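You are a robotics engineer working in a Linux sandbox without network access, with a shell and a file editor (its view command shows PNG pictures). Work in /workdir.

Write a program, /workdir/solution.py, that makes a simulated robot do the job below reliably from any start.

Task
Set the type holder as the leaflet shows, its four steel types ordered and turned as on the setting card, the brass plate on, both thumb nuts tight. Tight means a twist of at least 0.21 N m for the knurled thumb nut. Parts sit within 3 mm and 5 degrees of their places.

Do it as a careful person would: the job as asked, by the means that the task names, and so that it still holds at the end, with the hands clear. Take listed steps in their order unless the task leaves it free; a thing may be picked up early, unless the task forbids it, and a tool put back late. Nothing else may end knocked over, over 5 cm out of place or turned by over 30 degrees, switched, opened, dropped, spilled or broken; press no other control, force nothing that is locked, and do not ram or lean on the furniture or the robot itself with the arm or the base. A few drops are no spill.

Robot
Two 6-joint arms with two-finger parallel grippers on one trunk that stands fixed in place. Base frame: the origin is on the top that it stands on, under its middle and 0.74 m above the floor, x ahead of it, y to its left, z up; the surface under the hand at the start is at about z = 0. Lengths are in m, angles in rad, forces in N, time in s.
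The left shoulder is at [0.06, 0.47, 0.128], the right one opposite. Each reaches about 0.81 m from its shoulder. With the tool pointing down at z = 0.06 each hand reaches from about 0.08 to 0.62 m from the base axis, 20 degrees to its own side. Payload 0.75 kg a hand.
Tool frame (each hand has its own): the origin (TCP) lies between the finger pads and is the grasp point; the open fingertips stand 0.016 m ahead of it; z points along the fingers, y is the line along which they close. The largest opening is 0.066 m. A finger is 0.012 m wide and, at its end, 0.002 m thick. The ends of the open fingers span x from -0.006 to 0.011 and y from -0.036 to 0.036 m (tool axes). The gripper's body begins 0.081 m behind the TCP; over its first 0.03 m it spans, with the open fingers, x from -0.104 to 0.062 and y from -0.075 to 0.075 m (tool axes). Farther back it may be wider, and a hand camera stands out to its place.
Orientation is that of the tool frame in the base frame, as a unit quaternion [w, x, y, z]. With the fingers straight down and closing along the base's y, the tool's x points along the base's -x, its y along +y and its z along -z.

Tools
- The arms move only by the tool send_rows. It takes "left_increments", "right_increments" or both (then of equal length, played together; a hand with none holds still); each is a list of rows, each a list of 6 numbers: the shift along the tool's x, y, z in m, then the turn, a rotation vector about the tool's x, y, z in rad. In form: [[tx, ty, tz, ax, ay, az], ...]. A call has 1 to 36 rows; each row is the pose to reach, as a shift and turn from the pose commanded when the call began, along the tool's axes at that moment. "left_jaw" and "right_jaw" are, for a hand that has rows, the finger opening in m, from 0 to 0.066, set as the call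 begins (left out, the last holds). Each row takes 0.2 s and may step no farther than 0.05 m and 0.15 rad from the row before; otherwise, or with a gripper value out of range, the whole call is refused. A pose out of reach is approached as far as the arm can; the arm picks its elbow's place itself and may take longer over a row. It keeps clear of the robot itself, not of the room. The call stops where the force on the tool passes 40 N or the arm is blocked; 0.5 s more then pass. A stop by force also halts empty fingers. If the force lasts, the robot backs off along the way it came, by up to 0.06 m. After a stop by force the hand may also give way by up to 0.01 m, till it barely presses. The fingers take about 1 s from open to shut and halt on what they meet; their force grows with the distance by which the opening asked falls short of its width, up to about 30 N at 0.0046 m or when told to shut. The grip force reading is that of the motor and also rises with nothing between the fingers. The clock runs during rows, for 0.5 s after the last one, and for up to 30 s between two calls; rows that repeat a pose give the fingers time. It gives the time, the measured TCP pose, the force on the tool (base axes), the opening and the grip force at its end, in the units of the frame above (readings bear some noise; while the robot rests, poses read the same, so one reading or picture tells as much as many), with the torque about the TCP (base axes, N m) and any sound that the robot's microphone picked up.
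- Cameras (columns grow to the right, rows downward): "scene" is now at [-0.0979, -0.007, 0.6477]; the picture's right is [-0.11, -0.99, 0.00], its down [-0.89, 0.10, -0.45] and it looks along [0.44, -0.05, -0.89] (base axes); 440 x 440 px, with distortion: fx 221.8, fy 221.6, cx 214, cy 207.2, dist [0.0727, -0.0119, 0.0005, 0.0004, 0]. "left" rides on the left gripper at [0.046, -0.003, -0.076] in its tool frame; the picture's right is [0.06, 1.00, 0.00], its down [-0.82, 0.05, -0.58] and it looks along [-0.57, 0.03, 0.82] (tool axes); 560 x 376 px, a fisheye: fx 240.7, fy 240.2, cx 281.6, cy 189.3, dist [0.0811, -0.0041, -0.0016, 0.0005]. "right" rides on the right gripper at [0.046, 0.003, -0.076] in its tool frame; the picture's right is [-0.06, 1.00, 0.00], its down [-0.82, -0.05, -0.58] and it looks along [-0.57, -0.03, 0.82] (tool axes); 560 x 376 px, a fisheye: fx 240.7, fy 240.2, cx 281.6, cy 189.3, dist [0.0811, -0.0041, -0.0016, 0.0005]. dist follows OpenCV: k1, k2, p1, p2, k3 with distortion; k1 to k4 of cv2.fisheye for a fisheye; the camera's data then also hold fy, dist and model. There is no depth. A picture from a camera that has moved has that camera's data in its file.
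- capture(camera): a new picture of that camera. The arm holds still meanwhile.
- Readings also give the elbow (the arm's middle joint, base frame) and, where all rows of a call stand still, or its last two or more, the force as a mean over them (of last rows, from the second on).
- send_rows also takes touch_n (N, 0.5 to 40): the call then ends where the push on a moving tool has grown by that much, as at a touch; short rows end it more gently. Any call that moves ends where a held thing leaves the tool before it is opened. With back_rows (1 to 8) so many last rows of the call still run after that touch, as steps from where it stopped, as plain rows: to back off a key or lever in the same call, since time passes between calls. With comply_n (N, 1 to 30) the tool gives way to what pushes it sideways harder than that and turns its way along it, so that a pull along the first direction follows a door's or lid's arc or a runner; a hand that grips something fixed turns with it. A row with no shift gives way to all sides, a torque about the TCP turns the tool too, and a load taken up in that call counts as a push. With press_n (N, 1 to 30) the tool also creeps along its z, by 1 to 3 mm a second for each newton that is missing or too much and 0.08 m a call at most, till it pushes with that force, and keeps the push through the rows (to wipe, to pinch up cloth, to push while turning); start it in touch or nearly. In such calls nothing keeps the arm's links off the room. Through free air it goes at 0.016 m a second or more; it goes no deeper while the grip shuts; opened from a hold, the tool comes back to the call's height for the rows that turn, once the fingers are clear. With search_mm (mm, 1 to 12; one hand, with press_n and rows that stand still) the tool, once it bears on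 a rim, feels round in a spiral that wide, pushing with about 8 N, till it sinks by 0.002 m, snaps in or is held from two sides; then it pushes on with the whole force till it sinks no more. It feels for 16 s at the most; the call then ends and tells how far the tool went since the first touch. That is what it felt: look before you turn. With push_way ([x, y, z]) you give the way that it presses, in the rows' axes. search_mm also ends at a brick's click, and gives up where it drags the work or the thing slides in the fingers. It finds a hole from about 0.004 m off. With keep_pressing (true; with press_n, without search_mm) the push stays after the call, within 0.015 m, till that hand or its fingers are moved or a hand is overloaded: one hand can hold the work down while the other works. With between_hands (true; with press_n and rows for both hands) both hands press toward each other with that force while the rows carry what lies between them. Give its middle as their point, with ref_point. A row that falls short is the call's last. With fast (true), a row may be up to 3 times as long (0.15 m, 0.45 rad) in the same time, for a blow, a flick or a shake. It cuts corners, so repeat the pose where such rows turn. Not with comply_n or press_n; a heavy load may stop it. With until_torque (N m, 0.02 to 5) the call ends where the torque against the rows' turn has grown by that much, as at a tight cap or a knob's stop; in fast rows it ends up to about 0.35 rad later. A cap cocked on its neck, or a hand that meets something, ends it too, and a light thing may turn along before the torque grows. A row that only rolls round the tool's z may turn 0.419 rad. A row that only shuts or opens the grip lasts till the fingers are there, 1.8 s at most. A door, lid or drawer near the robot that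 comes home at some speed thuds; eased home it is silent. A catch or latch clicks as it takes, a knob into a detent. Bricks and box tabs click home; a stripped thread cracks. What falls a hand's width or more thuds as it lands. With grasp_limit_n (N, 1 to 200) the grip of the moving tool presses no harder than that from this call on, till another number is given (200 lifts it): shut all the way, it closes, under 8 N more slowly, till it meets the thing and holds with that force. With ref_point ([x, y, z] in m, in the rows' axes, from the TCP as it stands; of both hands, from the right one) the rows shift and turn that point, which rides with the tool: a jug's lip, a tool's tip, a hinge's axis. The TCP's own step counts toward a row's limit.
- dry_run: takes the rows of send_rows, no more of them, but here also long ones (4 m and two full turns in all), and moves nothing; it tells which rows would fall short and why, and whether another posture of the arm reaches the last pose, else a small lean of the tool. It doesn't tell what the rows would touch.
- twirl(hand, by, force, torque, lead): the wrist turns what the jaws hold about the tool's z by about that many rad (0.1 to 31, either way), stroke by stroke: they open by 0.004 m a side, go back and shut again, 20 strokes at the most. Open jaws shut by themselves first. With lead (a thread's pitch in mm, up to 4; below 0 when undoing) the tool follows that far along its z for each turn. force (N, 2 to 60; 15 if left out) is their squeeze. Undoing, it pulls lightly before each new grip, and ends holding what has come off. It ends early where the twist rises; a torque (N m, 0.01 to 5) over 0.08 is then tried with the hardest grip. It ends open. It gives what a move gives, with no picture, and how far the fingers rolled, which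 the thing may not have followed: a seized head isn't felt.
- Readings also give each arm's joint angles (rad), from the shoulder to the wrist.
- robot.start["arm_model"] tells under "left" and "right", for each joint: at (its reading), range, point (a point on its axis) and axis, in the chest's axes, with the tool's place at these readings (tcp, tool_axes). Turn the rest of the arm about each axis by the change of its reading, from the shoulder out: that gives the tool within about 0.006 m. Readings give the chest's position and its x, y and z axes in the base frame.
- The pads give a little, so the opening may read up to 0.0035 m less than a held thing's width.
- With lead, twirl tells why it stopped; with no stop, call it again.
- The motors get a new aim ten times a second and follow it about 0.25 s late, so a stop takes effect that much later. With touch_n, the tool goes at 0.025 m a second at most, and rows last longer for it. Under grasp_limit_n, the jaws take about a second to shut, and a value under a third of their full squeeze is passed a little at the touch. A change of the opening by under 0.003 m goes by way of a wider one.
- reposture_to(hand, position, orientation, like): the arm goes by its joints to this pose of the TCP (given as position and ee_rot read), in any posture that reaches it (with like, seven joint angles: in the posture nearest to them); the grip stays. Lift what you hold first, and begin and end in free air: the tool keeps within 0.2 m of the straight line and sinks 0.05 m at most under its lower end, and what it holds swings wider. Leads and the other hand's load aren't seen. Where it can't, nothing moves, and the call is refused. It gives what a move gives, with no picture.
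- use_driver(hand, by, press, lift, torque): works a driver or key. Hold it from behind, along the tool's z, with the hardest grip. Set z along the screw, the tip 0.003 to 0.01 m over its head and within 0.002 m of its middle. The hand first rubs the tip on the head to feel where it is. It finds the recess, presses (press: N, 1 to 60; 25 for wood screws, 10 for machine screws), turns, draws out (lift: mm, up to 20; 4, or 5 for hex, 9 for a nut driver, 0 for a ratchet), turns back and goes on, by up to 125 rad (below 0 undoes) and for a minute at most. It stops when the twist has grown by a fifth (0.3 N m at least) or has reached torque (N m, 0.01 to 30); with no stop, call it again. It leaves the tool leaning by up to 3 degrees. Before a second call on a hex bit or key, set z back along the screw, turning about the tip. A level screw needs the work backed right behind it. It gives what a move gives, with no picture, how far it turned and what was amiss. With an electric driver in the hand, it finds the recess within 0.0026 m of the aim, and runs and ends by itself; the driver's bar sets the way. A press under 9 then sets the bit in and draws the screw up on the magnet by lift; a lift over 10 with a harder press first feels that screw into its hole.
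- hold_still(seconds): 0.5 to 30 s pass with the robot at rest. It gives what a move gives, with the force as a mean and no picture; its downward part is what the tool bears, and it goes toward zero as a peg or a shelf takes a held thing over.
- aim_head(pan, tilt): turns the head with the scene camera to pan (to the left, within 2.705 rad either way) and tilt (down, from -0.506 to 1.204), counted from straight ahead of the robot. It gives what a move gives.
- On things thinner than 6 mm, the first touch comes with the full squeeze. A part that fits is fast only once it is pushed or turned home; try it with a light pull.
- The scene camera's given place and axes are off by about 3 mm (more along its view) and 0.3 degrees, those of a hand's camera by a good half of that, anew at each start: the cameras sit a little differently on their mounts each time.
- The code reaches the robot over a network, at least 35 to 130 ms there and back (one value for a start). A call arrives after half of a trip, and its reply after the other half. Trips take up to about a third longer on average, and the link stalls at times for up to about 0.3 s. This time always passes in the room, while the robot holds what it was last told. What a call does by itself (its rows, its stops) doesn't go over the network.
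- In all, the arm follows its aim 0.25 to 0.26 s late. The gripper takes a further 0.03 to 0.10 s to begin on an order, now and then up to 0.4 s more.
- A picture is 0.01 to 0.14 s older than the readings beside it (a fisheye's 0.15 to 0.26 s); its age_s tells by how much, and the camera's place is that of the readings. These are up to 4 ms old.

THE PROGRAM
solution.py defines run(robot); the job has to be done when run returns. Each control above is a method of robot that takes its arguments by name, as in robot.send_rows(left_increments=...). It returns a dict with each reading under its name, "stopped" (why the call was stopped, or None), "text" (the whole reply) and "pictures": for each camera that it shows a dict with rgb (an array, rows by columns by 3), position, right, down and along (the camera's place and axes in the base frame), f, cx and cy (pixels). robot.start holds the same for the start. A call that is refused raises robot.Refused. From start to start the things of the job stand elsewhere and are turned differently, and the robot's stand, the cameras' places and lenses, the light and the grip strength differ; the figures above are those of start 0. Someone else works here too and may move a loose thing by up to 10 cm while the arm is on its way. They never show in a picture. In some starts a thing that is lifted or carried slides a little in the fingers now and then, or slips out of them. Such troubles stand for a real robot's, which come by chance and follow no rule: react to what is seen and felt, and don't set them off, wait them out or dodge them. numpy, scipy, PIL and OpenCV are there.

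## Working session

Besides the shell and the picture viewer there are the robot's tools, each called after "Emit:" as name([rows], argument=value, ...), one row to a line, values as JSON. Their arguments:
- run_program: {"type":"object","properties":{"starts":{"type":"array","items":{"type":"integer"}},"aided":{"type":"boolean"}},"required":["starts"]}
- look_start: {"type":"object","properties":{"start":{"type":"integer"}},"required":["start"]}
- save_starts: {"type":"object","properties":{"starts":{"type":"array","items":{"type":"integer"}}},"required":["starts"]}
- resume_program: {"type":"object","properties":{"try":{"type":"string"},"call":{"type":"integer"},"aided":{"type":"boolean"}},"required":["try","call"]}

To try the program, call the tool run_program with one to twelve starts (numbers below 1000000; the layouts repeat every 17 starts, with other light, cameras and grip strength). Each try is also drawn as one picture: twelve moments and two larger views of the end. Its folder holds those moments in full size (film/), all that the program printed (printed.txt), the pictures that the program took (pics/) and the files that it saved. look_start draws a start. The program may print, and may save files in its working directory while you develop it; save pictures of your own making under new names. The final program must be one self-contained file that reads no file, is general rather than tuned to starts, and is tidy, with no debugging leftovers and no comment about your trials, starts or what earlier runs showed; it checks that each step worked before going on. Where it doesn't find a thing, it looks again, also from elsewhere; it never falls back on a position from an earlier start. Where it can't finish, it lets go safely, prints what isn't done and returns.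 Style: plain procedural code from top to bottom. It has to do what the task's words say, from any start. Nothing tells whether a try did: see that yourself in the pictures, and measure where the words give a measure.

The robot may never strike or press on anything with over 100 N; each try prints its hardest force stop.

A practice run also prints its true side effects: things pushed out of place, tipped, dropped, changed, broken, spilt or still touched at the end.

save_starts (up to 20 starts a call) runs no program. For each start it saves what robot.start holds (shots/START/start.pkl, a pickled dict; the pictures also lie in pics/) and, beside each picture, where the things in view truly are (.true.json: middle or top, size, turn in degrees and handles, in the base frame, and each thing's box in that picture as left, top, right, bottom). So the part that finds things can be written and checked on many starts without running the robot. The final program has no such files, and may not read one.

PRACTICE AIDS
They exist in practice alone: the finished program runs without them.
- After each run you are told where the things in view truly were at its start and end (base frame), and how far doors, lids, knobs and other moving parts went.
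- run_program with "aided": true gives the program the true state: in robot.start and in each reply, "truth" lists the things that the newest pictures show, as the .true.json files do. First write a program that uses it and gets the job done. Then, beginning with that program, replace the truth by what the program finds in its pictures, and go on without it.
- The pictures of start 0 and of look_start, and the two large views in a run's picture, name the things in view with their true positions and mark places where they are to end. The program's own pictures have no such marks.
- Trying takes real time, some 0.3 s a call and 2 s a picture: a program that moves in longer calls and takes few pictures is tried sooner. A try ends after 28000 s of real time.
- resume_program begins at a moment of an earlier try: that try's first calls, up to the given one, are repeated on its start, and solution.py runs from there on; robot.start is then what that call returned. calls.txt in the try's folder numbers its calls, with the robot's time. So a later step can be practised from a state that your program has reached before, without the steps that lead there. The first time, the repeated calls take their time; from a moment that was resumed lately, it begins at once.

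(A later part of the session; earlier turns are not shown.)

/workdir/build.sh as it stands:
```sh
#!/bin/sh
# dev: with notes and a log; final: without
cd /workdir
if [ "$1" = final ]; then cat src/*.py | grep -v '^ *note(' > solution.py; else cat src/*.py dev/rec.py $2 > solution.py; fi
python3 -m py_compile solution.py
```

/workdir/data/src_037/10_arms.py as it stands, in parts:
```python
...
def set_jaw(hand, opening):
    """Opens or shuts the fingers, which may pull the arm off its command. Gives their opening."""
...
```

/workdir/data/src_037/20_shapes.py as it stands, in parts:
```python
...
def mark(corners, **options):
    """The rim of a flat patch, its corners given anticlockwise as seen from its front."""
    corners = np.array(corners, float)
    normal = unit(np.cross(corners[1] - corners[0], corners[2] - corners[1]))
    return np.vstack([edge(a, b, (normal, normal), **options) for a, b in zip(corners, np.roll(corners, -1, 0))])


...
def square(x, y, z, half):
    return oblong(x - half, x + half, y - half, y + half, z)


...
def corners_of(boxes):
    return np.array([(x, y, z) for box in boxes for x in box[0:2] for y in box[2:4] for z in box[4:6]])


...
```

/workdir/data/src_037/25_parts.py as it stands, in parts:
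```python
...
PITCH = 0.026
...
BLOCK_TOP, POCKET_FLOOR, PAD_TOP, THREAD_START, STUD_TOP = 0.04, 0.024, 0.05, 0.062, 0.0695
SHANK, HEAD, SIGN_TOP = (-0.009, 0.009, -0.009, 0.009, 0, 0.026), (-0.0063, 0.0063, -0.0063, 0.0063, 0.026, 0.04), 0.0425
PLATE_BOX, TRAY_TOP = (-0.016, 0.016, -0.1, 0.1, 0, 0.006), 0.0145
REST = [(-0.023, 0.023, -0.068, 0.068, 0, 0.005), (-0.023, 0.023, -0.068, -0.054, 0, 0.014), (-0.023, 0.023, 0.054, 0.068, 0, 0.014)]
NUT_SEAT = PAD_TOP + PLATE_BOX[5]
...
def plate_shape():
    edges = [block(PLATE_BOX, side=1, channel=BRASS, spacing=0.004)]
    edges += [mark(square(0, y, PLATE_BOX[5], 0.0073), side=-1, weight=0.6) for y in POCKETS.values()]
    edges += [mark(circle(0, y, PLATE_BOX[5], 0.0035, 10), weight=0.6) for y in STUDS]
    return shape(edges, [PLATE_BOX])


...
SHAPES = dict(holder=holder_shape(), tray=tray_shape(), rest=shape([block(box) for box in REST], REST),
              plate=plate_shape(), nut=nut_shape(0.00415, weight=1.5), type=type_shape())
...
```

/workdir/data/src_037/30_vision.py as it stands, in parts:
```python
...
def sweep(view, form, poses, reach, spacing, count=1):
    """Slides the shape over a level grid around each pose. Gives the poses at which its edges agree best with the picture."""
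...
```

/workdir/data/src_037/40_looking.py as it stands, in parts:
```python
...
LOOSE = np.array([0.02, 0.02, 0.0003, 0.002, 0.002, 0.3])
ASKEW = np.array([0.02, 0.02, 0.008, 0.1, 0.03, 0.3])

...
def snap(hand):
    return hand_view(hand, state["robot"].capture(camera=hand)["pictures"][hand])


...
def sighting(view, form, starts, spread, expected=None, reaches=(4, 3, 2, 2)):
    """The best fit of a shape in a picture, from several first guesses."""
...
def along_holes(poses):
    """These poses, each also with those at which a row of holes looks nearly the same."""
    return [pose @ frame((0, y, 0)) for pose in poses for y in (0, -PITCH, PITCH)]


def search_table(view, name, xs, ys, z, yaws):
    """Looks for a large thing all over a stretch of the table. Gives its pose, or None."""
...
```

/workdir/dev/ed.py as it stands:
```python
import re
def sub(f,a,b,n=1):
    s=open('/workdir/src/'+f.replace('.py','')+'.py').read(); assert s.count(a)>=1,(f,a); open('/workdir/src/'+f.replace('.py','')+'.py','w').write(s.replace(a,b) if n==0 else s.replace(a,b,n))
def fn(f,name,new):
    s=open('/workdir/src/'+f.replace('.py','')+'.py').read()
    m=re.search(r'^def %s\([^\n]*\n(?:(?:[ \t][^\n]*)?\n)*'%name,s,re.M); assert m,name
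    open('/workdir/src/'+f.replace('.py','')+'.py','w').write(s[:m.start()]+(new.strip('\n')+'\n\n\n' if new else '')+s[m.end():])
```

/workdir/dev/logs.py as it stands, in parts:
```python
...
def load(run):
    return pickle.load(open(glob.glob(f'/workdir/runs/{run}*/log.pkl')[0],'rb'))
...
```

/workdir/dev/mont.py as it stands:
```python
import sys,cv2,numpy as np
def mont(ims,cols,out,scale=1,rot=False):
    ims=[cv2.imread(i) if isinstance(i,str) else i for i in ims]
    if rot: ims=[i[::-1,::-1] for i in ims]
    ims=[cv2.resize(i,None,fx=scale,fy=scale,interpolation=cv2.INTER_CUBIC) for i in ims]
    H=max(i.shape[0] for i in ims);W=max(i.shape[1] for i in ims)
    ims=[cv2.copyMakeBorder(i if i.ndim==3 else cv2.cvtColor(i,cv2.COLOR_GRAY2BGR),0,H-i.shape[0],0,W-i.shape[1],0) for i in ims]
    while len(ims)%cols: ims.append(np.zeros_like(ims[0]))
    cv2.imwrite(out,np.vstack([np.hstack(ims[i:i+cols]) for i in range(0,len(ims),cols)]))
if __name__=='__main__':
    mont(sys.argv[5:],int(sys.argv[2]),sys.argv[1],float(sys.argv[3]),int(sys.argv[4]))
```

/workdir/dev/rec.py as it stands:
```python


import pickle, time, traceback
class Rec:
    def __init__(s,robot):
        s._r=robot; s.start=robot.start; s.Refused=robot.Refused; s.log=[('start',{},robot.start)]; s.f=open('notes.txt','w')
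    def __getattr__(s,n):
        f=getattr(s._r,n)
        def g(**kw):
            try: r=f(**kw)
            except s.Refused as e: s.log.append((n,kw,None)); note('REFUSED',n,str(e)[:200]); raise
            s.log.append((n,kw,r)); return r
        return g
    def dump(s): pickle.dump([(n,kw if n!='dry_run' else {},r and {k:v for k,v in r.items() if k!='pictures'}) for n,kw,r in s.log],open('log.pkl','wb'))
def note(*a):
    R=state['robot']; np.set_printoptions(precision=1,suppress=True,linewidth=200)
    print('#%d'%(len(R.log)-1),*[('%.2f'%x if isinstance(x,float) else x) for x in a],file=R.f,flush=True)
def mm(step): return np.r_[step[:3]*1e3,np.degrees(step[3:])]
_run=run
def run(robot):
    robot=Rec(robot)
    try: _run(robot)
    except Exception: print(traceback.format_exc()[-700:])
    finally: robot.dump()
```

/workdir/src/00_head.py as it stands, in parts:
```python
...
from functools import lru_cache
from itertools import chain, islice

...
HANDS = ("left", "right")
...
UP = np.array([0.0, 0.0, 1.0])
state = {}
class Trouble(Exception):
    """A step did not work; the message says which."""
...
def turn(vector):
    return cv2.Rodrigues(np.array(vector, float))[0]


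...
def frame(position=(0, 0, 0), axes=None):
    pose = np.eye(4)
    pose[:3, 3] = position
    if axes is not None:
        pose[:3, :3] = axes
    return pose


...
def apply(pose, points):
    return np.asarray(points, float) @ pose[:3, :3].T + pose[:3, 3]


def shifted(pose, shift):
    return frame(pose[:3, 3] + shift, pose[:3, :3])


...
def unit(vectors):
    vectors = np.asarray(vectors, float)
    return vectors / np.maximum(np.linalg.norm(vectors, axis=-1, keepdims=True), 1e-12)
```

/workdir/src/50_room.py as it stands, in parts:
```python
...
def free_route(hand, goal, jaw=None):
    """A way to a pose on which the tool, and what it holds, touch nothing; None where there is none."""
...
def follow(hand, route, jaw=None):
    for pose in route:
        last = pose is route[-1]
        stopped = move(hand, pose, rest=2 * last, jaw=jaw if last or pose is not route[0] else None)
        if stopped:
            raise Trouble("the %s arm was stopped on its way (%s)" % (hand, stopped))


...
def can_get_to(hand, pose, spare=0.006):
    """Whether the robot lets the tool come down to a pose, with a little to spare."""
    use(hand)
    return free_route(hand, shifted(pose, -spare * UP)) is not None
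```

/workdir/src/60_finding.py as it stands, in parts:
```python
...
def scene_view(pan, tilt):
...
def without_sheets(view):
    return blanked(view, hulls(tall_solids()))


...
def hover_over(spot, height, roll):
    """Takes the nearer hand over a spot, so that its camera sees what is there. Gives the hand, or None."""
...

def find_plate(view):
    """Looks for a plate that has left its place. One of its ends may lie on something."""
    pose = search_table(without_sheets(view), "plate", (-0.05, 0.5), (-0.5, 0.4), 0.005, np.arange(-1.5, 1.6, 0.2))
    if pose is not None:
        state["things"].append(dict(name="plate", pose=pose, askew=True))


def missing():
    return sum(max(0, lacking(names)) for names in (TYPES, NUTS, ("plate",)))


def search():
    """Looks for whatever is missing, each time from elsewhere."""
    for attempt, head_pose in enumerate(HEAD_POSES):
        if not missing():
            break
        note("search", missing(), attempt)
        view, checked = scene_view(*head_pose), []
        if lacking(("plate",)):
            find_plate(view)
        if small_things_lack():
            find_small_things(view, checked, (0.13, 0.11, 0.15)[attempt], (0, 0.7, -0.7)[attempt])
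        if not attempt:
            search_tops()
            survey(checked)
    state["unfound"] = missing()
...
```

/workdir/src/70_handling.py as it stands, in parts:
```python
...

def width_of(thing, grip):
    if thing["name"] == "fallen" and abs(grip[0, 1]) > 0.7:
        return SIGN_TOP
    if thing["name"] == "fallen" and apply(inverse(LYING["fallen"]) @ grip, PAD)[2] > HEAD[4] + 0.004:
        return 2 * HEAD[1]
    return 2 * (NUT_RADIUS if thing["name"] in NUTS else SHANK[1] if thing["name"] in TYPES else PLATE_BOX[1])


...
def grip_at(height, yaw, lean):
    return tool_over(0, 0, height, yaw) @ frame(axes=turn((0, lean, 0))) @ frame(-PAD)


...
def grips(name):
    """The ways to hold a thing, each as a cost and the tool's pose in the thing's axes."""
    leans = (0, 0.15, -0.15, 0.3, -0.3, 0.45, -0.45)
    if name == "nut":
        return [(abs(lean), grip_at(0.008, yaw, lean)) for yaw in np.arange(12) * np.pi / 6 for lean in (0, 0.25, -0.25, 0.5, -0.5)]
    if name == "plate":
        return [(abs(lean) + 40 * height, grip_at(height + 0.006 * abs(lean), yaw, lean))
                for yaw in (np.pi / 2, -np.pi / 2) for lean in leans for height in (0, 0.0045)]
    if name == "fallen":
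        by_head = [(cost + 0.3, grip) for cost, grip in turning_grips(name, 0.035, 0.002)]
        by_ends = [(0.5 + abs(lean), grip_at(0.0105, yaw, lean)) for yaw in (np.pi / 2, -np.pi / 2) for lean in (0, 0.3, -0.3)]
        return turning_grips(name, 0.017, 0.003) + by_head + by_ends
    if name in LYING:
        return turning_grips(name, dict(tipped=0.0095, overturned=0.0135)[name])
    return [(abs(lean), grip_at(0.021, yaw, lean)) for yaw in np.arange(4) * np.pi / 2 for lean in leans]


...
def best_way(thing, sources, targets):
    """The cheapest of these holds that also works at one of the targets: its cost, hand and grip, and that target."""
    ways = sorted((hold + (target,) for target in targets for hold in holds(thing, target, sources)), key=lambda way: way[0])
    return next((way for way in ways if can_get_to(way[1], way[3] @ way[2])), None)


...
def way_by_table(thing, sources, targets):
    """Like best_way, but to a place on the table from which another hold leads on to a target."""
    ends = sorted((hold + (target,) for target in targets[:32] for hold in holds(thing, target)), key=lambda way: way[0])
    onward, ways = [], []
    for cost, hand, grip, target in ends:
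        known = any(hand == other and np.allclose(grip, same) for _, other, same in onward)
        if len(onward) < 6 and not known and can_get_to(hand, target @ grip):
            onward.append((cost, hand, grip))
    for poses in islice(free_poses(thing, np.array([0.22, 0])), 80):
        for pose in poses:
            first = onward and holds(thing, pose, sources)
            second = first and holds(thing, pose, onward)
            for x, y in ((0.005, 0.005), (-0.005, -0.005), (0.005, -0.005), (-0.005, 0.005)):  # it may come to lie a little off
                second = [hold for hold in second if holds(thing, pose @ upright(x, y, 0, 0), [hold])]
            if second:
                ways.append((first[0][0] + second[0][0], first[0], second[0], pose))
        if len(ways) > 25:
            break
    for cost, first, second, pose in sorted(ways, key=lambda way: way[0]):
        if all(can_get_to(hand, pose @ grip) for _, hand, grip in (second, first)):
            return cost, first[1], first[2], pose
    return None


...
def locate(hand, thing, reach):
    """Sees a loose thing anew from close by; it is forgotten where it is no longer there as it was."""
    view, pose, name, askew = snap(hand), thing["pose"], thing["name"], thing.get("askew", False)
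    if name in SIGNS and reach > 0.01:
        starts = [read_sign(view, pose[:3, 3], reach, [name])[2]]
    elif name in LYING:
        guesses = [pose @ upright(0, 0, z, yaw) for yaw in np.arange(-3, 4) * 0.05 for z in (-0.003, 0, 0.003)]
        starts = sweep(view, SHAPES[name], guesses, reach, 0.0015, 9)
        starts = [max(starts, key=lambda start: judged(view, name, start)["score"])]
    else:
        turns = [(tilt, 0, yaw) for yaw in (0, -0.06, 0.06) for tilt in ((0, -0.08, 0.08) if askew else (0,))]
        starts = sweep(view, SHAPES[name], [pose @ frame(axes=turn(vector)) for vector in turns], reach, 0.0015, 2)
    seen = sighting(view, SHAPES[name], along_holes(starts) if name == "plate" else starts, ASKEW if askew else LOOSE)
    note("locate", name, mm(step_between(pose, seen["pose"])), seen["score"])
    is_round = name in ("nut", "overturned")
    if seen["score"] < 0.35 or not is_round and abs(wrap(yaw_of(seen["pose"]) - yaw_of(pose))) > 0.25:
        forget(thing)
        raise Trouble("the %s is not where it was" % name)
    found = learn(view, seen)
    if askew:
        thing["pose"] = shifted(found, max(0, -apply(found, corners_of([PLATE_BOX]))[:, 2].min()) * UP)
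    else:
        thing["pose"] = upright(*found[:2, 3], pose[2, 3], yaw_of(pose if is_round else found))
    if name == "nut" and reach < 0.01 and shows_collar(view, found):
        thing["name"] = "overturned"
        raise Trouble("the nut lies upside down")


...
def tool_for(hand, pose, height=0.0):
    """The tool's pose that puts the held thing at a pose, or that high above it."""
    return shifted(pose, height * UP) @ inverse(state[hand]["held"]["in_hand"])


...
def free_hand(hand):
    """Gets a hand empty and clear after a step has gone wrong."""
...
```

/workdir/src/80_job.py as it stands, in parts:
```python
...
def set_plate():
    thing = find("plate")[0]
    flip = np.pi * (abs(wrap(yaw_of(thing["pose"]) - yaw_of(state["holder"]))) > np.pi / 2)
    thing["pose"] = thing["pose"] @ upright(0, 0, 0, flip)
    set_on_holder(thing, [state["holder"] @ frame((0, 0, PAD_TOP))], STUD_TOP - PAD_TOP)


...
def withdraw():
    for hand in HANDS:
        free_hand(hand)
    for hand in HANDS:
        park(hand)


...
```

```bash
cd /workdir && python3 - <<'E'
exec(open('/workdir/dev/ed.py').read())
sub('25_parts','''PLATE_BOX, TRAY_TOP = (-0.016, 0.016, -0.1, 0.1, 0, 0.006), 0.0145
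''','''PLATE_BOX, WINDOW, TRAY_TOP = (-0.016, 0.016, -0.1, 0.1, 0, 0.006), 0.0146, 0.0145
''')
sub('25_parts','mark(square(0, y, PLATE_BOX[5], 0.0073), side=-1','mark(square(0, y, PLATE_BOX[5], WINDOW / 2), side=-1')
sub('70_handling','''def width_of(thing, grip):
    if thing["name"] == "fallen" and abs(grip[0, 1]) > 0.7:
''','''def width_of(thing, grip):
    if thing["name"] == "plate" and abs(grip[1, 1]) > 0.7:
        return PITCH - WINDOW
    if thing["name"] == "fallen" and abs(grip[0, 1]) > 0.7:
''')
sub('70_handling','''        return [(abs(lean) + 40 * height, grip_at(height + 0.006 * abs(lean), yaw, lean))
                for yaw in (np.pi / 2, -np.pi / 2) for lean in leans for height in (0, 0.0045)]
''','''        by_sides = [(abs(lean) + 40 * height, grip_at(height + 0.006 * abs(lean), yaw, lean))
                    for yaw in (np.pi / 2, -np.pi / 2) for lean in leans for height in (0, 0.0045)]
        through_windows = [(1 + 2 * abs(lean), grip_at(0.0055, yaw, lean)) for yaw in (0, np.pi) for lean in leans[:5]]
        return by_sides + through_windows
''')
E
cat > dev/x_plates.py <<'E'

_fit_in = fit_in
def fit_in(hand, seat, depth):
    """Practice only: lets the plate fall several times on its way."""
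    thing, robot = state[hand]["held"], state["robot"]
    if "rng" not in state:
        state.update(rng=np.random.default_rng(int(1e6 * abs(robot.start["left_position"][0]))), drops=[])
    rng = state["rng"]
    if thing["name"] == "plate" and len(state["drops"]) < 5:
        for _ in range(8):
            s = min(1.0, rng.uniform(0.45, 1.15))
            at = s * seat[:3, 3] + (1 - s) * state["rest"][:3, 3] + (rng.uniform(-0.012, 0.012), rng.uniform(-0.004, 0.004), 0)
            goal = tool_for(hand, frame(at, seat[:3, :3]))
            goal[2, 3] = 0.14 if s < 1 else rng.uniform(0.098, 0.14)
            route = free_route(hand, goal)
            if route:
                follow(hand, route)
                set_jaw(hand, 0.05)
                state[hand]["held"] = None
                free_hand(hand)
                v = scene_view(0, 1.1)
                r = robot.log[-1][2]
                ts = r["truth"] if isinstance(r["truth"], list) else r["truth"]["things"]
                t = [t for t in ts if "plate" in t["name"]]
                txt = "DROP s %.2f z %.0f " % (s, 1e3 * goal[2, 3]) + ("rel %d %d %d yaw %s tilt %s" % (*(1e3 * (np.array(t[0]["centre"]) - state["holder"][:3, 3])), t[0]["yaw"], t[0].get("tilt")) if t else "unseen")
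                print(txt); note(txt)
                state["drops"].append(dict(truth=t, view={k: v[k] for k in ('rgb','mask','camera','model','dist','f','fy','cx','cy')}))
                pickle.dump({k: v for k, v in state.items() if k not in ("robot", "reply")}, open("drop.pkl", "wb"))
                state["tried"] = []
                raise Trouble("forced drop")
    _fit_in(hand, seat, depth)

def screw_on(stud):
    pass

def persist(step, *arguments):
    state["tried"] = []
    bad = 0
    while bad < 4:
        try:
            for hand in HANDS:
                free_hand(hand)
            step(*arguments)
            return True
        except Trouble as trouble:
            bad = 0 if "forced" in str(trouble) else bad + 1
            note("TROUBLE", trouble)
            if bad: print("T: %s." % str(trouble)[:60])
    return False
E
./build.sh dev dev/x_plates.py
```

```text
(no output)
```

Emit:
run_program(starts=[0,1,2,3,4,5,6,7,9,10], aided=true)

```text
start 0: the program ran to its end; ended at 257 s after 253 calls; force stops 0; side effects: none; picture: runs/038_start0/film.png
truly, at the start (base frame, m): steel type middle [0.134, -0.033, 0.021], turned -50.0 degrees; steel type middle [0.126, 0.262, 0.021], turned 37.0 degrees; steel type middle [0.141, 0.088, 0.021], turned 11.0 degrees; steel type middle [0.176, 0.005, 0.021], turned 179.0 degrees; brass retaining plate middle [0.213, -0.29, 0.017], turned -90.0 degrees; knurled thumb nut middle [0.302, -0.286, 0.008], turned 73.0 degrees; knurled thumb nut middle [0.333, -0.058, 0.008], turned -88.0 degrees; setting card middle [0.522, 0.199, 0.089], turned -73.0 degrees; type holder leaflet middle [0.511, -0.22, 0.133], turned -85.0 degrees
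truly, at the end (base frame, m): steel type middle [0.248, -0.069, 0.045], turned -90.0 degrees; steel type middle [0.248, -0.043, 0.045], turned -90.0 degrees; steel type middle [0.248, -0.017, 0.045], turned -90.0 degrees; steel type middle [0.248, 0.009, 0.045], turned -90.0 degrees; brass retaining plate middle [0.219, -0.09, 0.044], turned -45.0 degrees; knurled thumb nut middle [0.302, -0.286, 0.008], turned 73.0 degrees; knurled thumb nut middle [0.333, -0.058, 0.008], turned -88.0 degrees; type holder leaflet middle [0.511, -0.22, 0.133], turned -85.0 degrees
DROP s 0.80 z 140 rel -30 -60 44 yaw -45.0 tilt 24
T: no hand can grip the plate.
T: no hand can grip the plate.
T: no hand can grip the plate.
T: no hand can grip the plate.
Not done: putting the plate on, screwing the right nut on tight, screwing the left nut on tight.

start 1: the program ran to its end; ended at 460 s after 442 calls; force stops 0; side effects: th plate was dropped, not set down; picture: runs/038_start1/film.png
truly, at the start (base frame, m): steel type middle [0.153, 0.047, 0.021], turned 79.0 degrees; steel type middle [0.339, 0.211, 0.021], turned 65.0 degrees; steel type middle [0.285, 0.131, 0.021], turned 165.0 degrees; steel type middle [0.335, 0.096, 0.021], turned -69.0 degrees; brass retaining plate middle [0.212, -0.29, 0.017], turned -91.0 degrees; knurled thumb nut middle [0.336, -0.046, 0.008], turned 18.0 degrees; knurled thumb nut middle [0.29, -0.38, 0.008], turned -18.0 degrees; type holder leaflet middle [0.539, -0.273, 0.133], turned -83.0 degrees; setting card middle [0.468, 0.126, 0.089], turned -97.0 degrees
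truly, at the end (base frame, m): steel type middle [0.248, -0.069, 0.045], turned -90.0 degrees; steel type middle [0.248, -0.043, 0.045], turned -90.0 degrees; steel type middle [0.248, -0.017, 0.045], turned -90.0 degrees; steel type middle [0.248, 0.009, 0.045], turned -90.0 degrees; brass retaining plate middle [0.249, -0.029, 0.053], turned -90.0 degrees; knurled thumb nut middle [0.336, -0.046, 0.008], turned 18.0 degrees; knurled thumb nut middle [0.29, -0.38, 0.008], turned -18.0 degrees; type holder leaflet middle [0.539, -0.273, 0.133], turned -83.0 degrees
DROP s 0.73 z 140 rel -85 -72 3 yaw -92.0 tilt 0
DROP s 0.59 z 140 rel -117 -112 3 yaw -69.0 tilt 180
DROP s 0.94 z 140 rel -78 -15 3 yaw -95.0 tilt 180
DROP s 1.00 z 135 rel -73 -6 3 yaw -84.0 tilt 0
DROP s 0.88 z 140 rel -176 -56 3 yaw -87.0 tilt 180
Done.

start 2: the program ran to its end; ended at 424 s after 479 calls; force stops 0; side effects: th plate was dropped, not set down; picture: runs/038_start2/film.png
truly, at the start (base frame, m): steel type middle [0.157, 0.091, 0.021], turned -68.0 degrees; steel type middle [0.348, 0.159, 0.021], turned -179.0 degrees; steel type middle [0.085, 0.223, 0.021], turned 44.0 degrees; steel type middle [0.274, 0.516, 0.021], turned 60.0 degrees; brass retaining plate middle [0.213, -0.14, 0.017], turned -90.0 degrees; knurled thumb nut middle [0.131, -0.14, 0.008], turned -102.0 degrees; knurled thumb nut middle [0.273, -0.186, 0.008], turned -81.0 degrees; type holder leaflet middle [0.462, -0.129, 0.133], turned -99.0 degrees; setting card middle [0.538, 0.3, 0.089], turned -91.0 degrees
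truly, at the end (base frame, m): steel type middle [0.248, 0.081, 0.045], turned -90.0 degrees; steel type middle [0.248, 0.107, 0.045], turned -90.0 degrees; steel type middle [0.248, 0.133, 0.045], turned -90.0 degrees; steel type middle [0.248, 0.159, 0.045], turned -90.0 degrees; brass retaining plate middle [0.247, 0.119, 0.053], turned -90.0 degrees; knurled thumb nut middle [0.131, -0.14, 0.008], turned -102.0 degrees; knurled thumb nut middle [0.273, -0.186, 0.008], turned -81.0 degrees; setting card middle [0.538, 0.3, 0.089], turned -91.0 degrees
DROP s 0.54 z 140 rel 70 -92 8 yaw -81.0 tilt 161
DROP s 0.92 z 140 rel 100 -13 3 yaw -99.0 tilt 0
DROP s 1.00 z 124 rel 96 -2 3 yaw -95.0 tilt 0
DROP s 0.70 z 140 rel -123 -78 3 yaw -101.0 tilt 180
DROP s 0.69 z 140 rel -99 -72 3 yaw -92.0 tilt 0
Done.

start 3: the program ran to its end; ended at 370 s after 363 calls; force stops 0; side effects: none; picture: runs/038_start3/film.png
truly, at the start (base frame, m): steel type middle [0.339, 0.423, 0.021], turned -147.0 degrees; steel type middle [0.127, 0.008, 0.021], turned -97.0 degrees; steel type middle [0.345, 0.314, 0.021], turned 132.0 degrees; steel type middle [0.299, 0.225, 0.021], turned -5.0 degrees; brass retaining plate middle [0.163, -0.19, 0.017], turned -90.0 degrees; knurled thumb nut middle [0.37, 0.128, 0.008], turned -130.0 degrees; knurled thumb nut middle [0.085, -0.233, 0.008], turned 109.0 degrees; setting card middle [0.491, 0.354, 0.089], turned -109.0 degrees; type holder leaflet middle [0.46, -0.129, 0.133], turned -86.0 degrees
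truly, at the end (base frame, m): steel type middle [0.198, 0.031, 0.045], turned -90.0 degrees; steel type middle [0.198, 0.057, 0.045], turned -90.0 degrees; steel type middle [0.198, 0.083, 0.045], turned -90.0 degrees; steel type middle [0.198, 0.109, 0.045], turned -91.0 degrees; brass retaining plate middle [0.049, -0.035, 0.003], turned -71.0 degrees; knurled thumb nut middle [0.37, 0.128, 0.008], turned -130.0 degrees; knurled thumb nut middle [0.085, -0.233, 0.008], turned 109.0 degrees; setting card middle [0.491, 0.354, 0.089], turned -109.0 degrees
DROP s 0.91 z 140 rel -104 -22 3 yaw -94.0 tilt 0
DROP s 0.49 z 140 rel -42 -144 16 yaw -82.0 tilt 178
DROP s 0.76 z 140 rel 72 -49 3 yaw -99.0 tilt 180
DROP s 0.71 z 140 rel -150 -104 3 yaw -71.0 tilt 0
T: no hand can grip the plate.
T: no hand can grip the plate.
T: no hand can grip the plate.
T: no hand can grip the plate.
Not done: putting the plate on, screwing the right nut on tight, screwing the left nut on tight.

start 4: the program ran to its end; ended at 506 s after 523 calls; force stops 0; side effects: none; picture: runs/038_start4/film.png
truly, at the start (base frame, m): steel type middle [0.375, 0.341, 0.021], turned -168.0 degrees; steel type middle [0.408, 0.425, 0.021], turned 59.0 degrees; steel type middle [0.219, 0.036, 0.021], turned 43.0 degrees; steel type middle [0.143, 0.196, 0.021], turned 68.0 degrees; brass retaining plate middle [0.263, -0.19, 0.017], turned -90.0 degrees; knurled thumb nut middle [0.385, -0.082, 0.008], turned 67.0 degrees; knurled thumb nut middle [0.339, -0.22, 0.008], turned 41.0 degrees; type holder leaflet middle [0.573, -0.188, 0.133], turned -96.0 degrees; setting card middle [0.571, 0.345, 0.089], turned -77.0 degrees
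truly, at the end (base frame, m): steel type middle [0.298, 0.031, 0.045], turned -90.0 degrees; steel type middle [0.298, 0.057, 0.045], turned -90.0 degrees; steel type middle [0.298, 0.083, 0.045], turned -90.0 degrees; steel type middle [0.298, 0.109, 0.045], turned -90.0 degrees; brass retaining plate middle [0.298, 0.069, 0.053], turned -90.0 degrees; knurled thumb nut middle [0.385, -0.082, 0.008], turned 67.0 degrees; knurled thumb nut middle [0.339, -0.22, 0.008], turned 41.0 degrees; setting card middle [0.571, 0.345, 0.089], turned -77.0 degrees
DROP s 0.73 z 140 rel -125 -91 3 yaw -58.0 tilt 180
DROP s 0.98 z 140 rel 59 -14 3 yaw -87.0 tilt 0
DROP s 0.89 z 140 rel 57 -19 3 yaw -91.0 tilt 0
DROP s 1.00 z 125 rel -105 -8 3 yaw -78.0 tilt 0
DROP s 0.64 z 140 rel -87 -96 5 yaw -63.0 tilt 1
Done.

start 5: the program ran to its end; ended at 420 s after 427 calls; force stops 0; side effects: none; picture: runs/038_start5/film.png
truly, at the start (base frame, m): steel type middle [0.224, -0.028, 0.021], turned 68.0 degrees; steel type middle [0.191, -0.11, 0.021], turned 168.0 degrees; steel type middle [0.228, -0.091, 0.021], turned -114.0 degrees; steel type middle [0.219, 0.087, 0.021], turned -123.0 degrees; brass retaining plate middle [0.063, -0.29, 0.017], turned -90.0 degrees; knurled thumb nut middle [-0.059, -0.275, 0.008], turned 164.0 degrees; knurled thumb nut middle [0.162, -0.368, 0.008], turned 128.0 degrees; type holder leaflet middle [0.387, -0.341, 0.133], turned -97.0 degrees; setting card middle [0.351, 0.145, 0.089], turned -82.0 degrees
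truly, at the end (base frame, m): steel type middle [0.098, -0.069, 0.045], turned -90.0 degrees; steel type middle [0.098, -0.043, 0.045], turned -90.0 degrees; steel type middle [0.098, -0.017, 0.045], turned -90.0 degrees; steel type middle [0.098, 0.009, 0.045], turned -90.0 degrees; brass retaining plate middle [0.037, -0.058, 0.009], turned -95.0 degrees; knurled thumb nut middle [-0.059, -0.275, 0.008], turned 164.0 degrees; knurled thumb nut middle [0.162, -0.368, 0.008], turned 128.0 degrees; type holder leaflet middle [0.387, -0.341, 0.133], turned -97.0 degrees; setting card middle [0.351, 0.145, 0.089], turned -82.0 degrees
T: the right arm was stopped on its way (stopped in row 2 (righ.
T: the 7 is not where it was.
DROP s 0.78 z 140 rel -64 -35 9 yaw -95.0 tilt 13
T: no hand can grip the plate.
T: no hand can grip the plate.
T: no hand can grip the plate.
T: no hand can grip the plate.
Not done: putting the plate on, screwing the right nut on tight, screwing the left nut on tight.

start 6: the program ran to its end; ended at 455 s after 450 calls; force stops 0; side effects: none; picture: runs/038_start6/film.png
truly, at the start (base frame, m): steel type middle [0.205, 0.236, 0.021], turned 130.0 degrees; steel type middle [0.188, 0.02, 0.021], turned 79.0 degrees; steel type middle [0.465, 0.154, 0.021], turned 68.0 degrees; steel type middle [0.1, -0.001, 0.021], turned 83.0 degrees; brass retaining plate middle [0.263, -0.29, 0.017], turned -90.0 degrees; knurled thumb nut middle [0.371, -0.231, 0.008], turned 62.0 degrees; knurled thumb nut middle [0.316, -0.175, 0.008], turned -150.0 degrees; type holder leaflet middle [0.583, -0.274, 0.133], turned -90.0 degrees; setting card middle [0.64, 0.193, 0.089], turned -91.0 degrees
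truly, at the end (base frame, m): 
DROP s 1.00 z 102 rel -84 -4 3 yaw -81.0 tilt 0
DROP s 0.99 z 140 rel 94 -7 3 yaw -97.0 tilt 0
DROP s 0.66 z 140 rel -63 -90 8 yaw -96.0 tilt 168
DROP s 0.61 z 140 rel -140 -126 3 yaw -71.0 tilt 180
DROP s 0.69 z 140 rel -80 -93 5 yaw -65.0 tilt 179
Done.

start 7: the program ran to its end; ended at 290 s after 297 calls; force stops 0; side effects: none; picture: runs/038_start7/film.png
truly, at the start (base frame, m): steel type middle [0.409, 0.195, 0.021], turned 87.0 degrees; steel type middle [0.38, -0.013, 0.021], turned 76.0 degrees; steel type middle [0.292, 0.331, 0.021], turned 59.0 degrees; steel type middle [0.371, 0.102, 0.021], turned -16.0 degrees; brass retaining plate middle [0.26, -0.289, 0.017], turned -87.0 degrees; knurled thumb nut middle [0.223, -0.112, 0.008], turned 15.0 degrees; knurled thumb nut middle [0.424, -0.193, 0.008], turned 55.0 degrees; setting card middle [0.569, 0.258, 0.089], turned -94.0 degrees; type holder leaflet middle [0.581, -0.29, 0.133], turned -84.0 degrees
truly, at the end (base frame, m): steel type middle [0.298, -0.069, 0.046], turned -90.0 degrees; steel type middle [0.298, -0.043, 0.045], turned -90.0 degrees; steel type middle [0.298, -0.017, 0.045], turned -90.0 degrees; steel type middle [0.298, 0.009, 0.045], turned -90.0 degrees; brass retaining plate middle [0.298, -0.106, 0.058], turned -92.0 degrees; knurled thumb nut middle [0.22, -0.112, 0.008], turned 13.0 degrees; knurled thumb nut middle [0.424, -0.193, 0.008], turned 55.0 degrees; type holder leaflet middle [0.581, -0.29, 0.133], turned -84.0 degrees
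DROP s 0.48 z 140 rel -100 -150 5 yaw -69.0 tilt 2
DROP s 0.75 z 140 rel 2 -76 58 yaw -92.0 tilt 11
T: no hand can grip the plate.
T: no hand can grip the plate.
T: no hand can grip the plate.
T: no hand can grip the plate.
Not done: putting the plate on, screwing the right nut on tight, screwing the left nut on tight.

start 9: the program ran to its end; ended at 304 s after 294 calls; force stops 0; side effects: none; picture: runs/038_start9/film.png
truly, at the start (base frame, m): steel type middle [0.168, 0.045, 0.021], turned 96.0 degrees; steel type middle [0.329, 0.076, 0.021], turned 94.0 degrees; steel type middle [0.384, 0.236, 0.021], turned 6.0 degrees; steel type middle [0.263, 0.353, 0.021], turned 21.0 degrees; brass retaining plate middle [0.213, -0.29, 0.017], turned -90.0 degrees; knurled thumb nut middle [0.074, -0.046, 0.008], turned -96.0 degrees; knurled thumb nut middle [0.064, -0.265, 0.008], turned -142.0 degrees; type holder leaflet middle [0.472, -0.241, 0.133], turned -103.0 degrees; setting card middle [0.518, 0.241, 0.089], turned -105.0 degrees
truly, at the end (base frame, m): steel type middle [0.248, -0.069, 0.045], turned -90.0 degrees; steel type middle [0.248, -0.043, 0.045], turned -89.0 degrees; steel type middle [0.248, -0.017, 0.045], turned -90.0 degrees; steel type middle [0.248, 0.009, 0.045], turned -91.0 degrees; brass retaining plate middle [0.248, -0.03, 0.053], turned -90.0 degrees; knurled thumb nut middle [0.074, -0.046, 0.008], turned -96.0 degrees; knurled thumb nut middle [0.064, -0.265, 0.008], turned -142.0 degrees; type holder leaflet middle [0.472, -0.241, 0.133], turned -103.0 degrees; setting card middle [0.518, 0.241, 0.089], turned -105.0 degrees
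DROP s 1.00 z 118 rel -75 0 3 yaw -88.0 tilt 0
DROP s 1.00 z 111 rel -1 -2 53 yaw -90.0 tilt 0
T: no hand can grip the plate.
T: no hand can grip the plate.
T: no hand can grip the plate.
T: no hand can grip the plate.
Not done: putting the plate on, screwing the right nut on tight, screwing the left nut on tight.

start 10: the program ran to its end; ended at 395 s after 505 calls; force stops 0; side effects: none; picture: runs/038_start10/film.png
truly, at the start (base frame, m): steel type middle [0.365, 0.126, 0.021], turned -141.0 degrees; steel type middle [0.353, 0.041, 0.021], turned 162.0 degrees; steel type middle [0.038, 0.265, 0.021], turned -13.0 degrees; steel type middle [0.327, 0.236, 0.021], turned -142.0 degrees; brass retaining plate middle [0.213, -0.24, 0.017], turned -90.0 degrees; knurled thumb nut middle [0.361, -0.008, 0.008], turned 132.0 degrees; knurled thumb nut middle [0.277, -0.179, 0.008], turned -153.0 degrees; type holder leaflet middle [0.478, -0.265, 0.133], turned -89.0 degrees; setting card middle [0.59, 0.14, 0.089], turned -86.0 degrees
truly, at the end (base frame, m): steel type middle [0.248, -0.019, 0.045], turned -90.0 degrees; steel type middle [0.092, 0.132, 0.009], turned -1.0 degrees; steel type middle [0.038, 0.265, 0.021], turned -13.0 degrees; steel type middle [0.327, 0.236, 0.021], turned -142.0 degrees; brass retaining plate middle [0.213, -0.24, 0.017], turned -90.0 degrees; knurled thumb nut middle [0.361, -0.008, 0.008], turned 132.0 degrees; knurled thumb nut middle [0.277, -0.179, 0.008], turned -153.0 degrees; type holder leaflet middle [0.478, -0.265, 0.133], turned -89.0 degrees
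T: the 4 has slipped out of the fingers.
T: the left arm was stopped on its way (stopped in row 4 (left .
T: the left arm was stopped on its way (stopped in row 4 (left .
T: something lies where the fallen is to be put down.
Not done: setting the type 4, setting the type 3, setting the type 7, putting the plate on, screwing the right nut on tight, screwing the left nut on tight.
```

```bash
cd /workdir && cat dev/calls.py; python3 dev/calls.py 036_start136 304 310 | cut -c1-400; grep -n "TROUBLE\|put down\|take\|press" runs/038_start10/notes.txt | tail -12 | cut -c1-200; grep -h "take plate" runs/038_*/notes.txt | grep relay | cut -c1-160
```

```text
import pickle,sys,glob,numpy as np
L=pickle.load(open(glob.glob('/workdir/runs/%s*'%sys.argv[1])[0]+'/log.pkl','rb'))
for i in range(int(sys.argv[2]),min(len(L),int(sys.argv[3])+1)):
    n,kw,r=L[i]
    if r is None: print(i,n,'REFUSED'); continue
    h='left' if 'left_increments' in kw else 'right' if 'right_increments' in kw else None
    if n=='send_rows':
        print(i,h[0],len(kw[h+'_increments']),'t%.0f'%r['time_s'],np.round(np.array(r[h+'_position'])*1e3).astype(int).tolist(),'q',np.round(np.array(r[h+'_joint angles'])[[0,1,3,4,5,6]],2).tolist(),'el',np.round(np.array(r[h+'_elbow'])*1e3).astype(int).tolist() if len(sys.argv)>4 else '','F',np.round(r[h+'_wrist_force']).astype(int).tolist(),'w%.1f'%(r[h+'_grip_width']*1e3),(r['stopped'] or '')[8:75],[l[:140] for l in r['text'].split('\n') if 'short' in l or 'heard' in l] or '')
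    elif n!='dry_run': print(i,n,kw)
304 r 18 t327 [141, 192, 139] q [1.62, 0.78, 0.91, -0.78, 0.92, 1.21] el  F [1, -7, 0] w16.9  
305 r 5 t329 [147, 195, 62] q [1.61, 0.87, 1.0, -0.92, 0.8, 1.41] el  F [-1, -1, 0] w16.9  
306 capture {'camera': 'right'}
307 r 4 t330 [155, 194, 42] q [1.6, 0.9, 1.03, -0.97, 0.77, 1.49] el  F [0, 0, 3] w16.9  
308 r 8 t332 [156, 193, 41] q [1.6, 0.9, 1.03, -0.98, 0.77, 1.5] el  F [0, 0, 2] w16.9  
309 r 9 t333 [156, 193, 41] q [1.6, 0.9, 1.03, -0.98, 0.77, 1.5] el  F [2, -1, 2] w16.9  ["right hand out of reach, approached as far as the arm can: row 1 (row 1: the arm would meet the robot's body; short by 0.011 m and 0.017 rad"]
310 r 8 t335 [141, 196, 105] q [1.62, 0.81, 0.97, -0.85, 0.85, 1.32] el  F [0, 2, -3] w16.9  
120:#212 TROUBLE the left arm was stopped on its way (stopped in row 4 (left hand): the held thing left the tool; the commanded pose is now the measured one)
187:#301 take fallen left relay 0.52 lean 0.33 [392.2  36.    0. ] [150.  60.   0.] 18.00
192:#317 TROUBLE the left arm was stopped on its way (stopped in row 4 (left hand): the held thing left the tool; the commanded pose is now the measured one)
259:#416 take fallen right relay 0.46 lean 0.00 [188.2  21.4  -0. ] [150.  60.   0.] 18.00
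265:#436 press 2 {} None [] [0.7, 9.0, 2.7]
266:#436 put down [-0.9  1.   1.4  0.4  0.4  0.5]
267:#466 take fallen left direct 0.21 lean 0.65 [151.   60.9   0. ] [126.4  83.6  20. ] 18.00
273:#485 press 2 {} None [] [0.2, -1.6, 4.1]
274:#486 put down [11.8 -2.1 -3.9 -0.1 -1.9  0.7]
275:#486 TROUBLE something lies where the fallen is to be put down
277:#498 press 2 {} None [] [-1.4, -1.5, 1.7]
278:#498 put down [ 2.8  0.4  4.6  0.6 -8.4  0.8]
#231 take plate right relay 0.56 lean 0.00 [ 214.  -141.2   14. ] [90. 90.  0.] 32.00
#299 take plate left relay 1.46 lean 0.00 [364.8  62.6   5. ] [150. -30.   0.] 11.40
#379 take plate left relay 1.52 lean 0.00 [362.9  57.4   5. ] [150. -30.   0.] 11.40
```

```bash
cd /workdir && python3 - <<'E'
import pickle,glob,numpy as np,cv2,sys
sys.path.insert(0,'dev')
from mont import mont
ims=[]
for n in (0,3,5,7,9,2):
    st=pickle.load(open(f'runs/038_start{n}/drop.pkl','rb')); d=st['drops'][-1 if n!=2 else 0]
    im=d['view']['rgb'][:,:,::-1]
    ims.append(cv2.resize(im[130:280,130:330],None,fx=2.6,fy=2.6,interpolation=cv2.INTER_CUBIC)); print(n,d['truth'])
mont(ims,3,'v/a.png',1)
E
ls -la runs/038_start*/drop.pkl
```

```text
0 [{'name': 'brass retaining plate', 'centre': [0.219, -0.09, 0.044], 'size': [0.2, 0.032, 0.006], 'yaw': -45.0, 'tilt': 24, 'foot_top_z': [0.0, 0.089]}]
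3 [{'name': 'brass retaining plate', 'centre': [0.049, -0.035, 0.003], 'size': [0.2, 0.032, 0.006], 'yaw': -71.0, 'tilt': 0, 'foot_top_z': [0.0, 0.006]}]
5 [{'name': 'brass retaining plate', 'centre': [0.037, -0.058, 0.009], 'size': [0.2, 0.032, 0.006], 'yaw': -95.0, 'tilt': 13, 'foot_top_z': [0.0, 0.017]}]
7 [{'name': 'brass retaining plate', 'centre': [0.298, -0.106, 0.058], 'size': [0.2, 0.032, 0.006], 'yaw': -92.0, 'tilt': 11, 'foot_top_z': [0.035, 0.081]}]
9 [{'name': 'brass retaining plate', 'centre': [0.248, -0.03, 0.053], 'size': [0.2, 0.032, 0.006], 'yaw': -90.0, 'tilt': 0, 'foot_top_z': [0.05, 0.056]}]
2 [{'name': 'brass retaining plate', 'centre': [0.32, 0.026, 0.008], 'size': [0.2, 0.032, 0.006], 'yaw': -81.0, 'tilt': 161, 'foot_top_z': [0.0, 0.016]}]
-rw-r--r-- 1 agent agent  786783 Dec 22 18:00 runs/038_start0/drop.pkl
-rw-r--r-- 1 agent agent 3886836 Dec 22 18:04 runs/038_start1/drop.pkl
-rw-r--r-- 1 agent agent 3886837 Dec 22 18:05 runs/038_start2/drop.pkl
-rw-r--r-- 1 agent agent 3111823 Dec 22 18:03 runs/038_start3/drop.pkl
-rw-r--r-- 1 agent agent 3886836 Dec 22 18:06 runs/038_start4/drop.pkl
-rw-r--r-- 1 agent agent  786783 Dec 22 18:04 runs/038_start5/drop.pkl
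-rw-r--r-- 1 agent agent 3886836 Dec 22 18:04 runs/038_start6/drop.pkl
-rw-r--r-- 1 agent agent 1561798 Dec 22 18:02 runs/038_start7/drop.pkl
-rw-r--r-- 1 agent agent 1561797 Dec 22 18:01 runs/038_start9/drop.pkl
```

View /workdir/v/a.png

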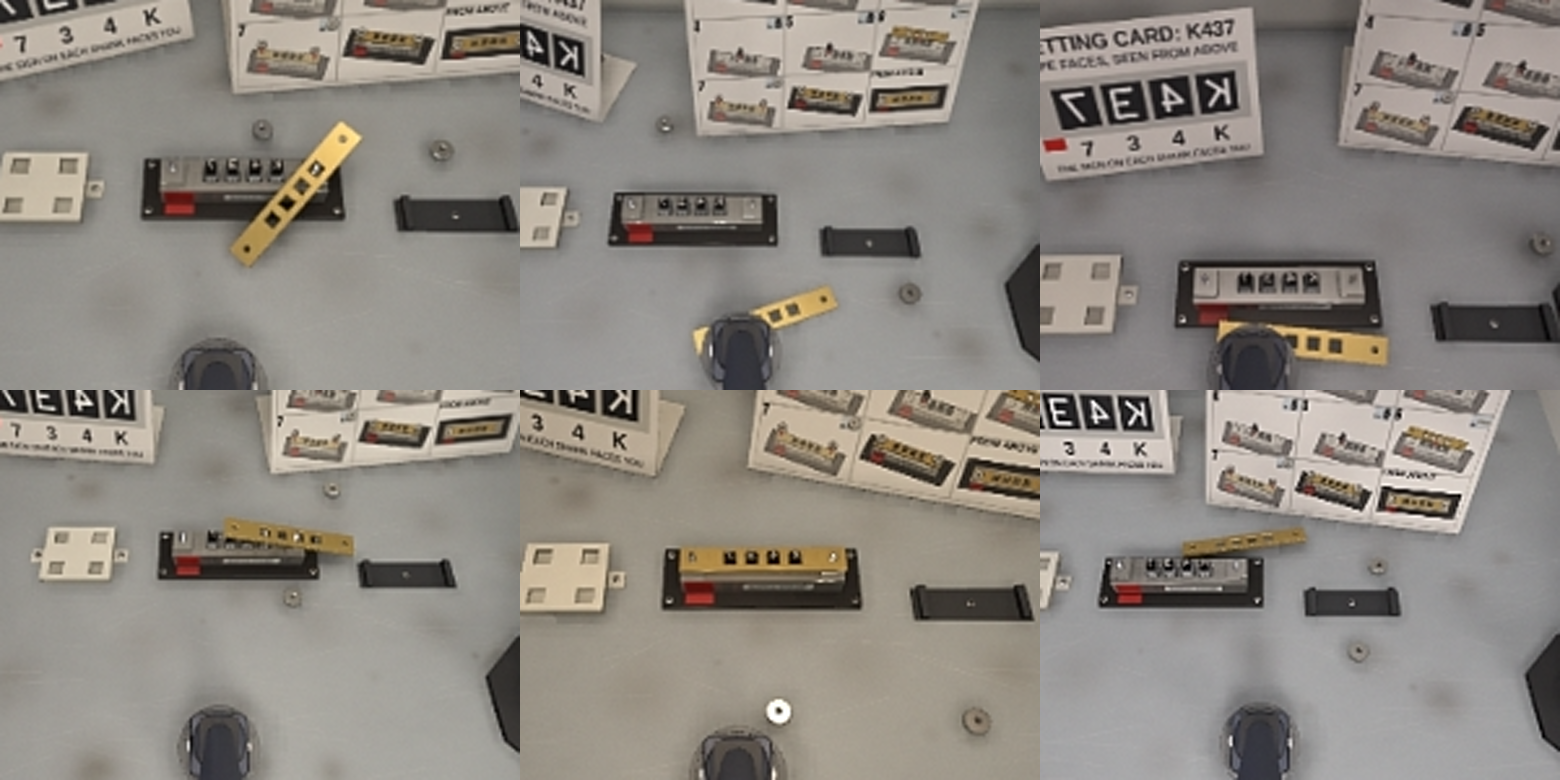

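```bash
cd /workdir && python3 - <<'E'
exec(open('/workdir/dev/ed.py').read())
fn('60_finding','find_plate','''def find_plate(view):
    """Looks for a plate that has left its place. It may lean or lie on something, which a look from close by has to tell."""
    pose = search_table(without_sheets(view), "plate", (-0.05, 0.5), (-0.5, 0.4), 0, np.arange(-1.5, 1.6, 0.2))
    if pose is None:
        return
    eye, ends, guesses = view["camera"][:3, 3], apply(pose, [(0, y, 0) for y in PLATE_BOX[2:4]]), []
    for heights in product(np.arange(8) * 0.012, repeat=2):
        near, far = ends + (eye - ends) * np.c_[list(heights)] / eye[2]
        across = unit(np.cross(far - near, UP))
        axes = np.c_[across, unit(far - near), np.cross(across, unit(far - near))]
        guesses += [frame((near + far) / 2, axes @ turn((0, roll, 0))) for roll in (0, -0.3, 0.3)]
    hand = hover_over(pose[:3, 3] + 0.04 * (eye - pose[:3, 3]), 0.16, 0.0)
    if hand:
        close = snap(hand)
        seen = sighting(close, SHAPES["plate"], along_holes(sweep(close, SHAPES["plate"], guesses, 0.018, 0.003, 8)), ASKEW)
        note("plate seen", seen["pose"][:3, 3] * 1e3, np.degrees(Rotation.from_matrix(seen["pose"][:3, :3]).as_euler("ZXY")), seen["score"], "flat", pose[:3, 3] * 1e3)
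        if seen["score"] > 0.35:
            pose = seen["pose"]
    state["things"].append(dict(name="plate", pose=kept_above(pose, 0.004), askew=True))


def kept_above(pose, floor):
    """The plate's pose, raised so that none of its corners is below a floor."""
    return shifted(pose, max(0, floor - apply(pose, corners_of([PLATE_BOX]))[:, 2].min()) * UP)
''')
sub('00_head','import chain, islice','import chain, islice, product')
sub('70_handling','''shifted(found, max(0, -apply(found, corners_of([PLATE_BOX]))[:, 2].min()) * UP)''','kept_above(found, 0)')
sub('40_looking','0.008, 0.1, 0.03, 0.3','0.008, 0.1, 0.1, 0.3')
sub('70_handling','''    return next((way for way in ways if can_get_to(way[1], way[3] @ way[2])), None)
''','''    return next((way for way in ways if can_get_to(way[1], way[3] @ way[2], 0.02 if way[3][2, 3] < POCKET_FLOOR else 0.006)), None)
''')
sub('70_handling','''if all(can_get_to(hand, pose @ grip) for _, hand, grip in (second, first)):''','''if all(can_get_to(hand, pose @ grip, 0.02) for _, hand, grip in (second, first)):''')
E
cat > dev/x_resume.py <<'E'

def _run(robot):
    cv2.setNumThreads(1)
    state.update(pickle.loads(__import__("zlib").decompress(__import__("base64").b64decode(STATES))))
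    here = np.array(robot.start["pictures"]["scene"]["position"])
    pick = min(state.pop("all"), key=lambda s: np.linalg.norm(s["key"] - here))
    state.update(pick)
    state.update(robot=robot, reply=robot.start)
    state["reply"] = robot.hold_still(seconds=0.5)
    state["tried"] = []
    for attempt in range(5):
        try:
            for hand in HANDS:
                free_hand(hand)
            set_plate()
            print("Done.")
            break
        except Trouble as trouble:
            note("TROUBLE", trouble)
            print("T: %s." % str(trouble)[:60])
    withdraw()
E
python3 - <<'E'
import pickle,zlib,base64,numpy as np
al=[]
for n in (0,3,5,7,9):
    st=pickle.load(open(f'/workdir/runs/038_start{n}/drop.pkl','rb')); st['key']=st['drops'][-1]['view']['camera'][:3,3]; del st['drops'],st['rng']; al.append(st); print(n,st['key'])
open('/workdir/dev/x_states.py','w').write('\nSTATES=%r\n'%base64.b64encode(zlib.compress(pickle.dumps(dict(all=al)))))
E
./build.sh dev "dev/x_states.py dev/x_resume.py"; for n in 0 3 5 7 9; do grep DROP runs/038_start$n/notes.txt | tail -1; done; grep -n capture runs/038_start0/calls.txt | tail -7
```

```text
0 [-9.690e-02 -1.000e-04  6.482e-01]
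3 [-9.69e-02  1.00e-04  6.48e-01]
5 [-0.097  -0.      0.6481]
7 [-0.097  -0.      0.6481]
9 [-0.0969 -0.      0.6481]
#249 DROP s 0.80 z 140 rel -30 -60 44 yaw -45.0 tilt 24
#359 DROP s 0.71 z 140 rel -150 -104 3 yaw -71.0 tilt 0
#423 DROP s 0.78 z 140 rel -64 -35 9 yaw -95.0 tilt 13
#293 DROP s 0.75 z 140 rel 2 -76 58 yaw -92.0 tilt 11
#290 DROP s 1.00 z 111 rel -1 -2 53 yaw -90.0 tilt 0
238:238 239.6 s capture
242:242 244.0 s capture
249:249 253.3 s capture
250:250 253.4 s capture
251:251 254.5 s capture
252:252 255.5 s capture
253:253 256.5 s capture
```

```bash
cd /workdir && python3 - <<'E'
import pickle,zlib,base64,numpy as np
al=[]
for n in (0,3,5,7,9):
    st=pickle.load(open(f'/workdir/runs/038_start{n}/drop.pkl','rb')); st['key']=st['drops'][-1]['view']['rgb'][::20,::20].astype(float); del st['drops'],st['rng']; al.append(st)
open('/workdir/dev/x_states.py','w').write('\nSTATES=%r\n'%base64.b64encode(zlib.compress(pickle.dumps(dict(all=al)))))
E
sed -i 's/here = np.array(robot.start\["pictures"\]\["scene"\]\["position"\])/here = robot.start["pictures"]["scene"]["rgb"][::20, ::20]/' dev/x_resume.py; ./build.sh dev "dev/x_states.py dev/x_resume.py"
```

```text
(no output)
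```

Emit:
resume_program(try="038_start0", call=249)

```text
start 0: the program ran to its end; ended at 303 s after 51 calls; force stops 0; side effects: none; picture: runs/039_start0/film.png
truly, at the start (base frame, m): steel type middle [0.134, -0.033, 0.021], turned -50.0 degrees; steel type middle [0.126, 0.262, 0.021], turned 37.0 degrees; steel type middle [0.141, 0.088, 0.021], turned 11.0 degrees; steel type middle [0.176, 0.005, 0.021], turned 179.0 degrees; brass retaining plate middle [0.213, -0.29, 0.017], turned -90.0 degrees; knurled thumb nut middle [0.302, -0.286, 0.008], turned 73.0 degrees; knurled thumb nut middle [0.333, -0.058, 0.008], turned -88.0 degrees; setting card middle [0.522, 0.199, 0.089], turned -73.0 degrees; type holder leaflet middle [0.511, -0.22, 0.133], turned -85.0 degrees
truly, at the end (base frame, m): steel type middle [0.248, -0.069, 0.045], turned -90.0 degrees; steel type middle [0.248, -0.043, 0.045], turned -90.0 degrees; steel type middle [0.248, -0.017, 0.045], turned -90.0 degrees; steel type middle [0.248, 0.009, 0.045], turned -90.0 degrees; brass retaining plate middle [0.248, -0.031, 0.053], turned -90.0 degrees; knurled thumb nut middle [0.302, -0.286, 0.008], turned 73.0 degrees; knurled thumb nut middle [0.333, -0.058, 0.008], turned -88.0 degrees; type holder leaflet middle [0.511, -0.22, 0.133], turned -85.0 degrees
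Done.
```

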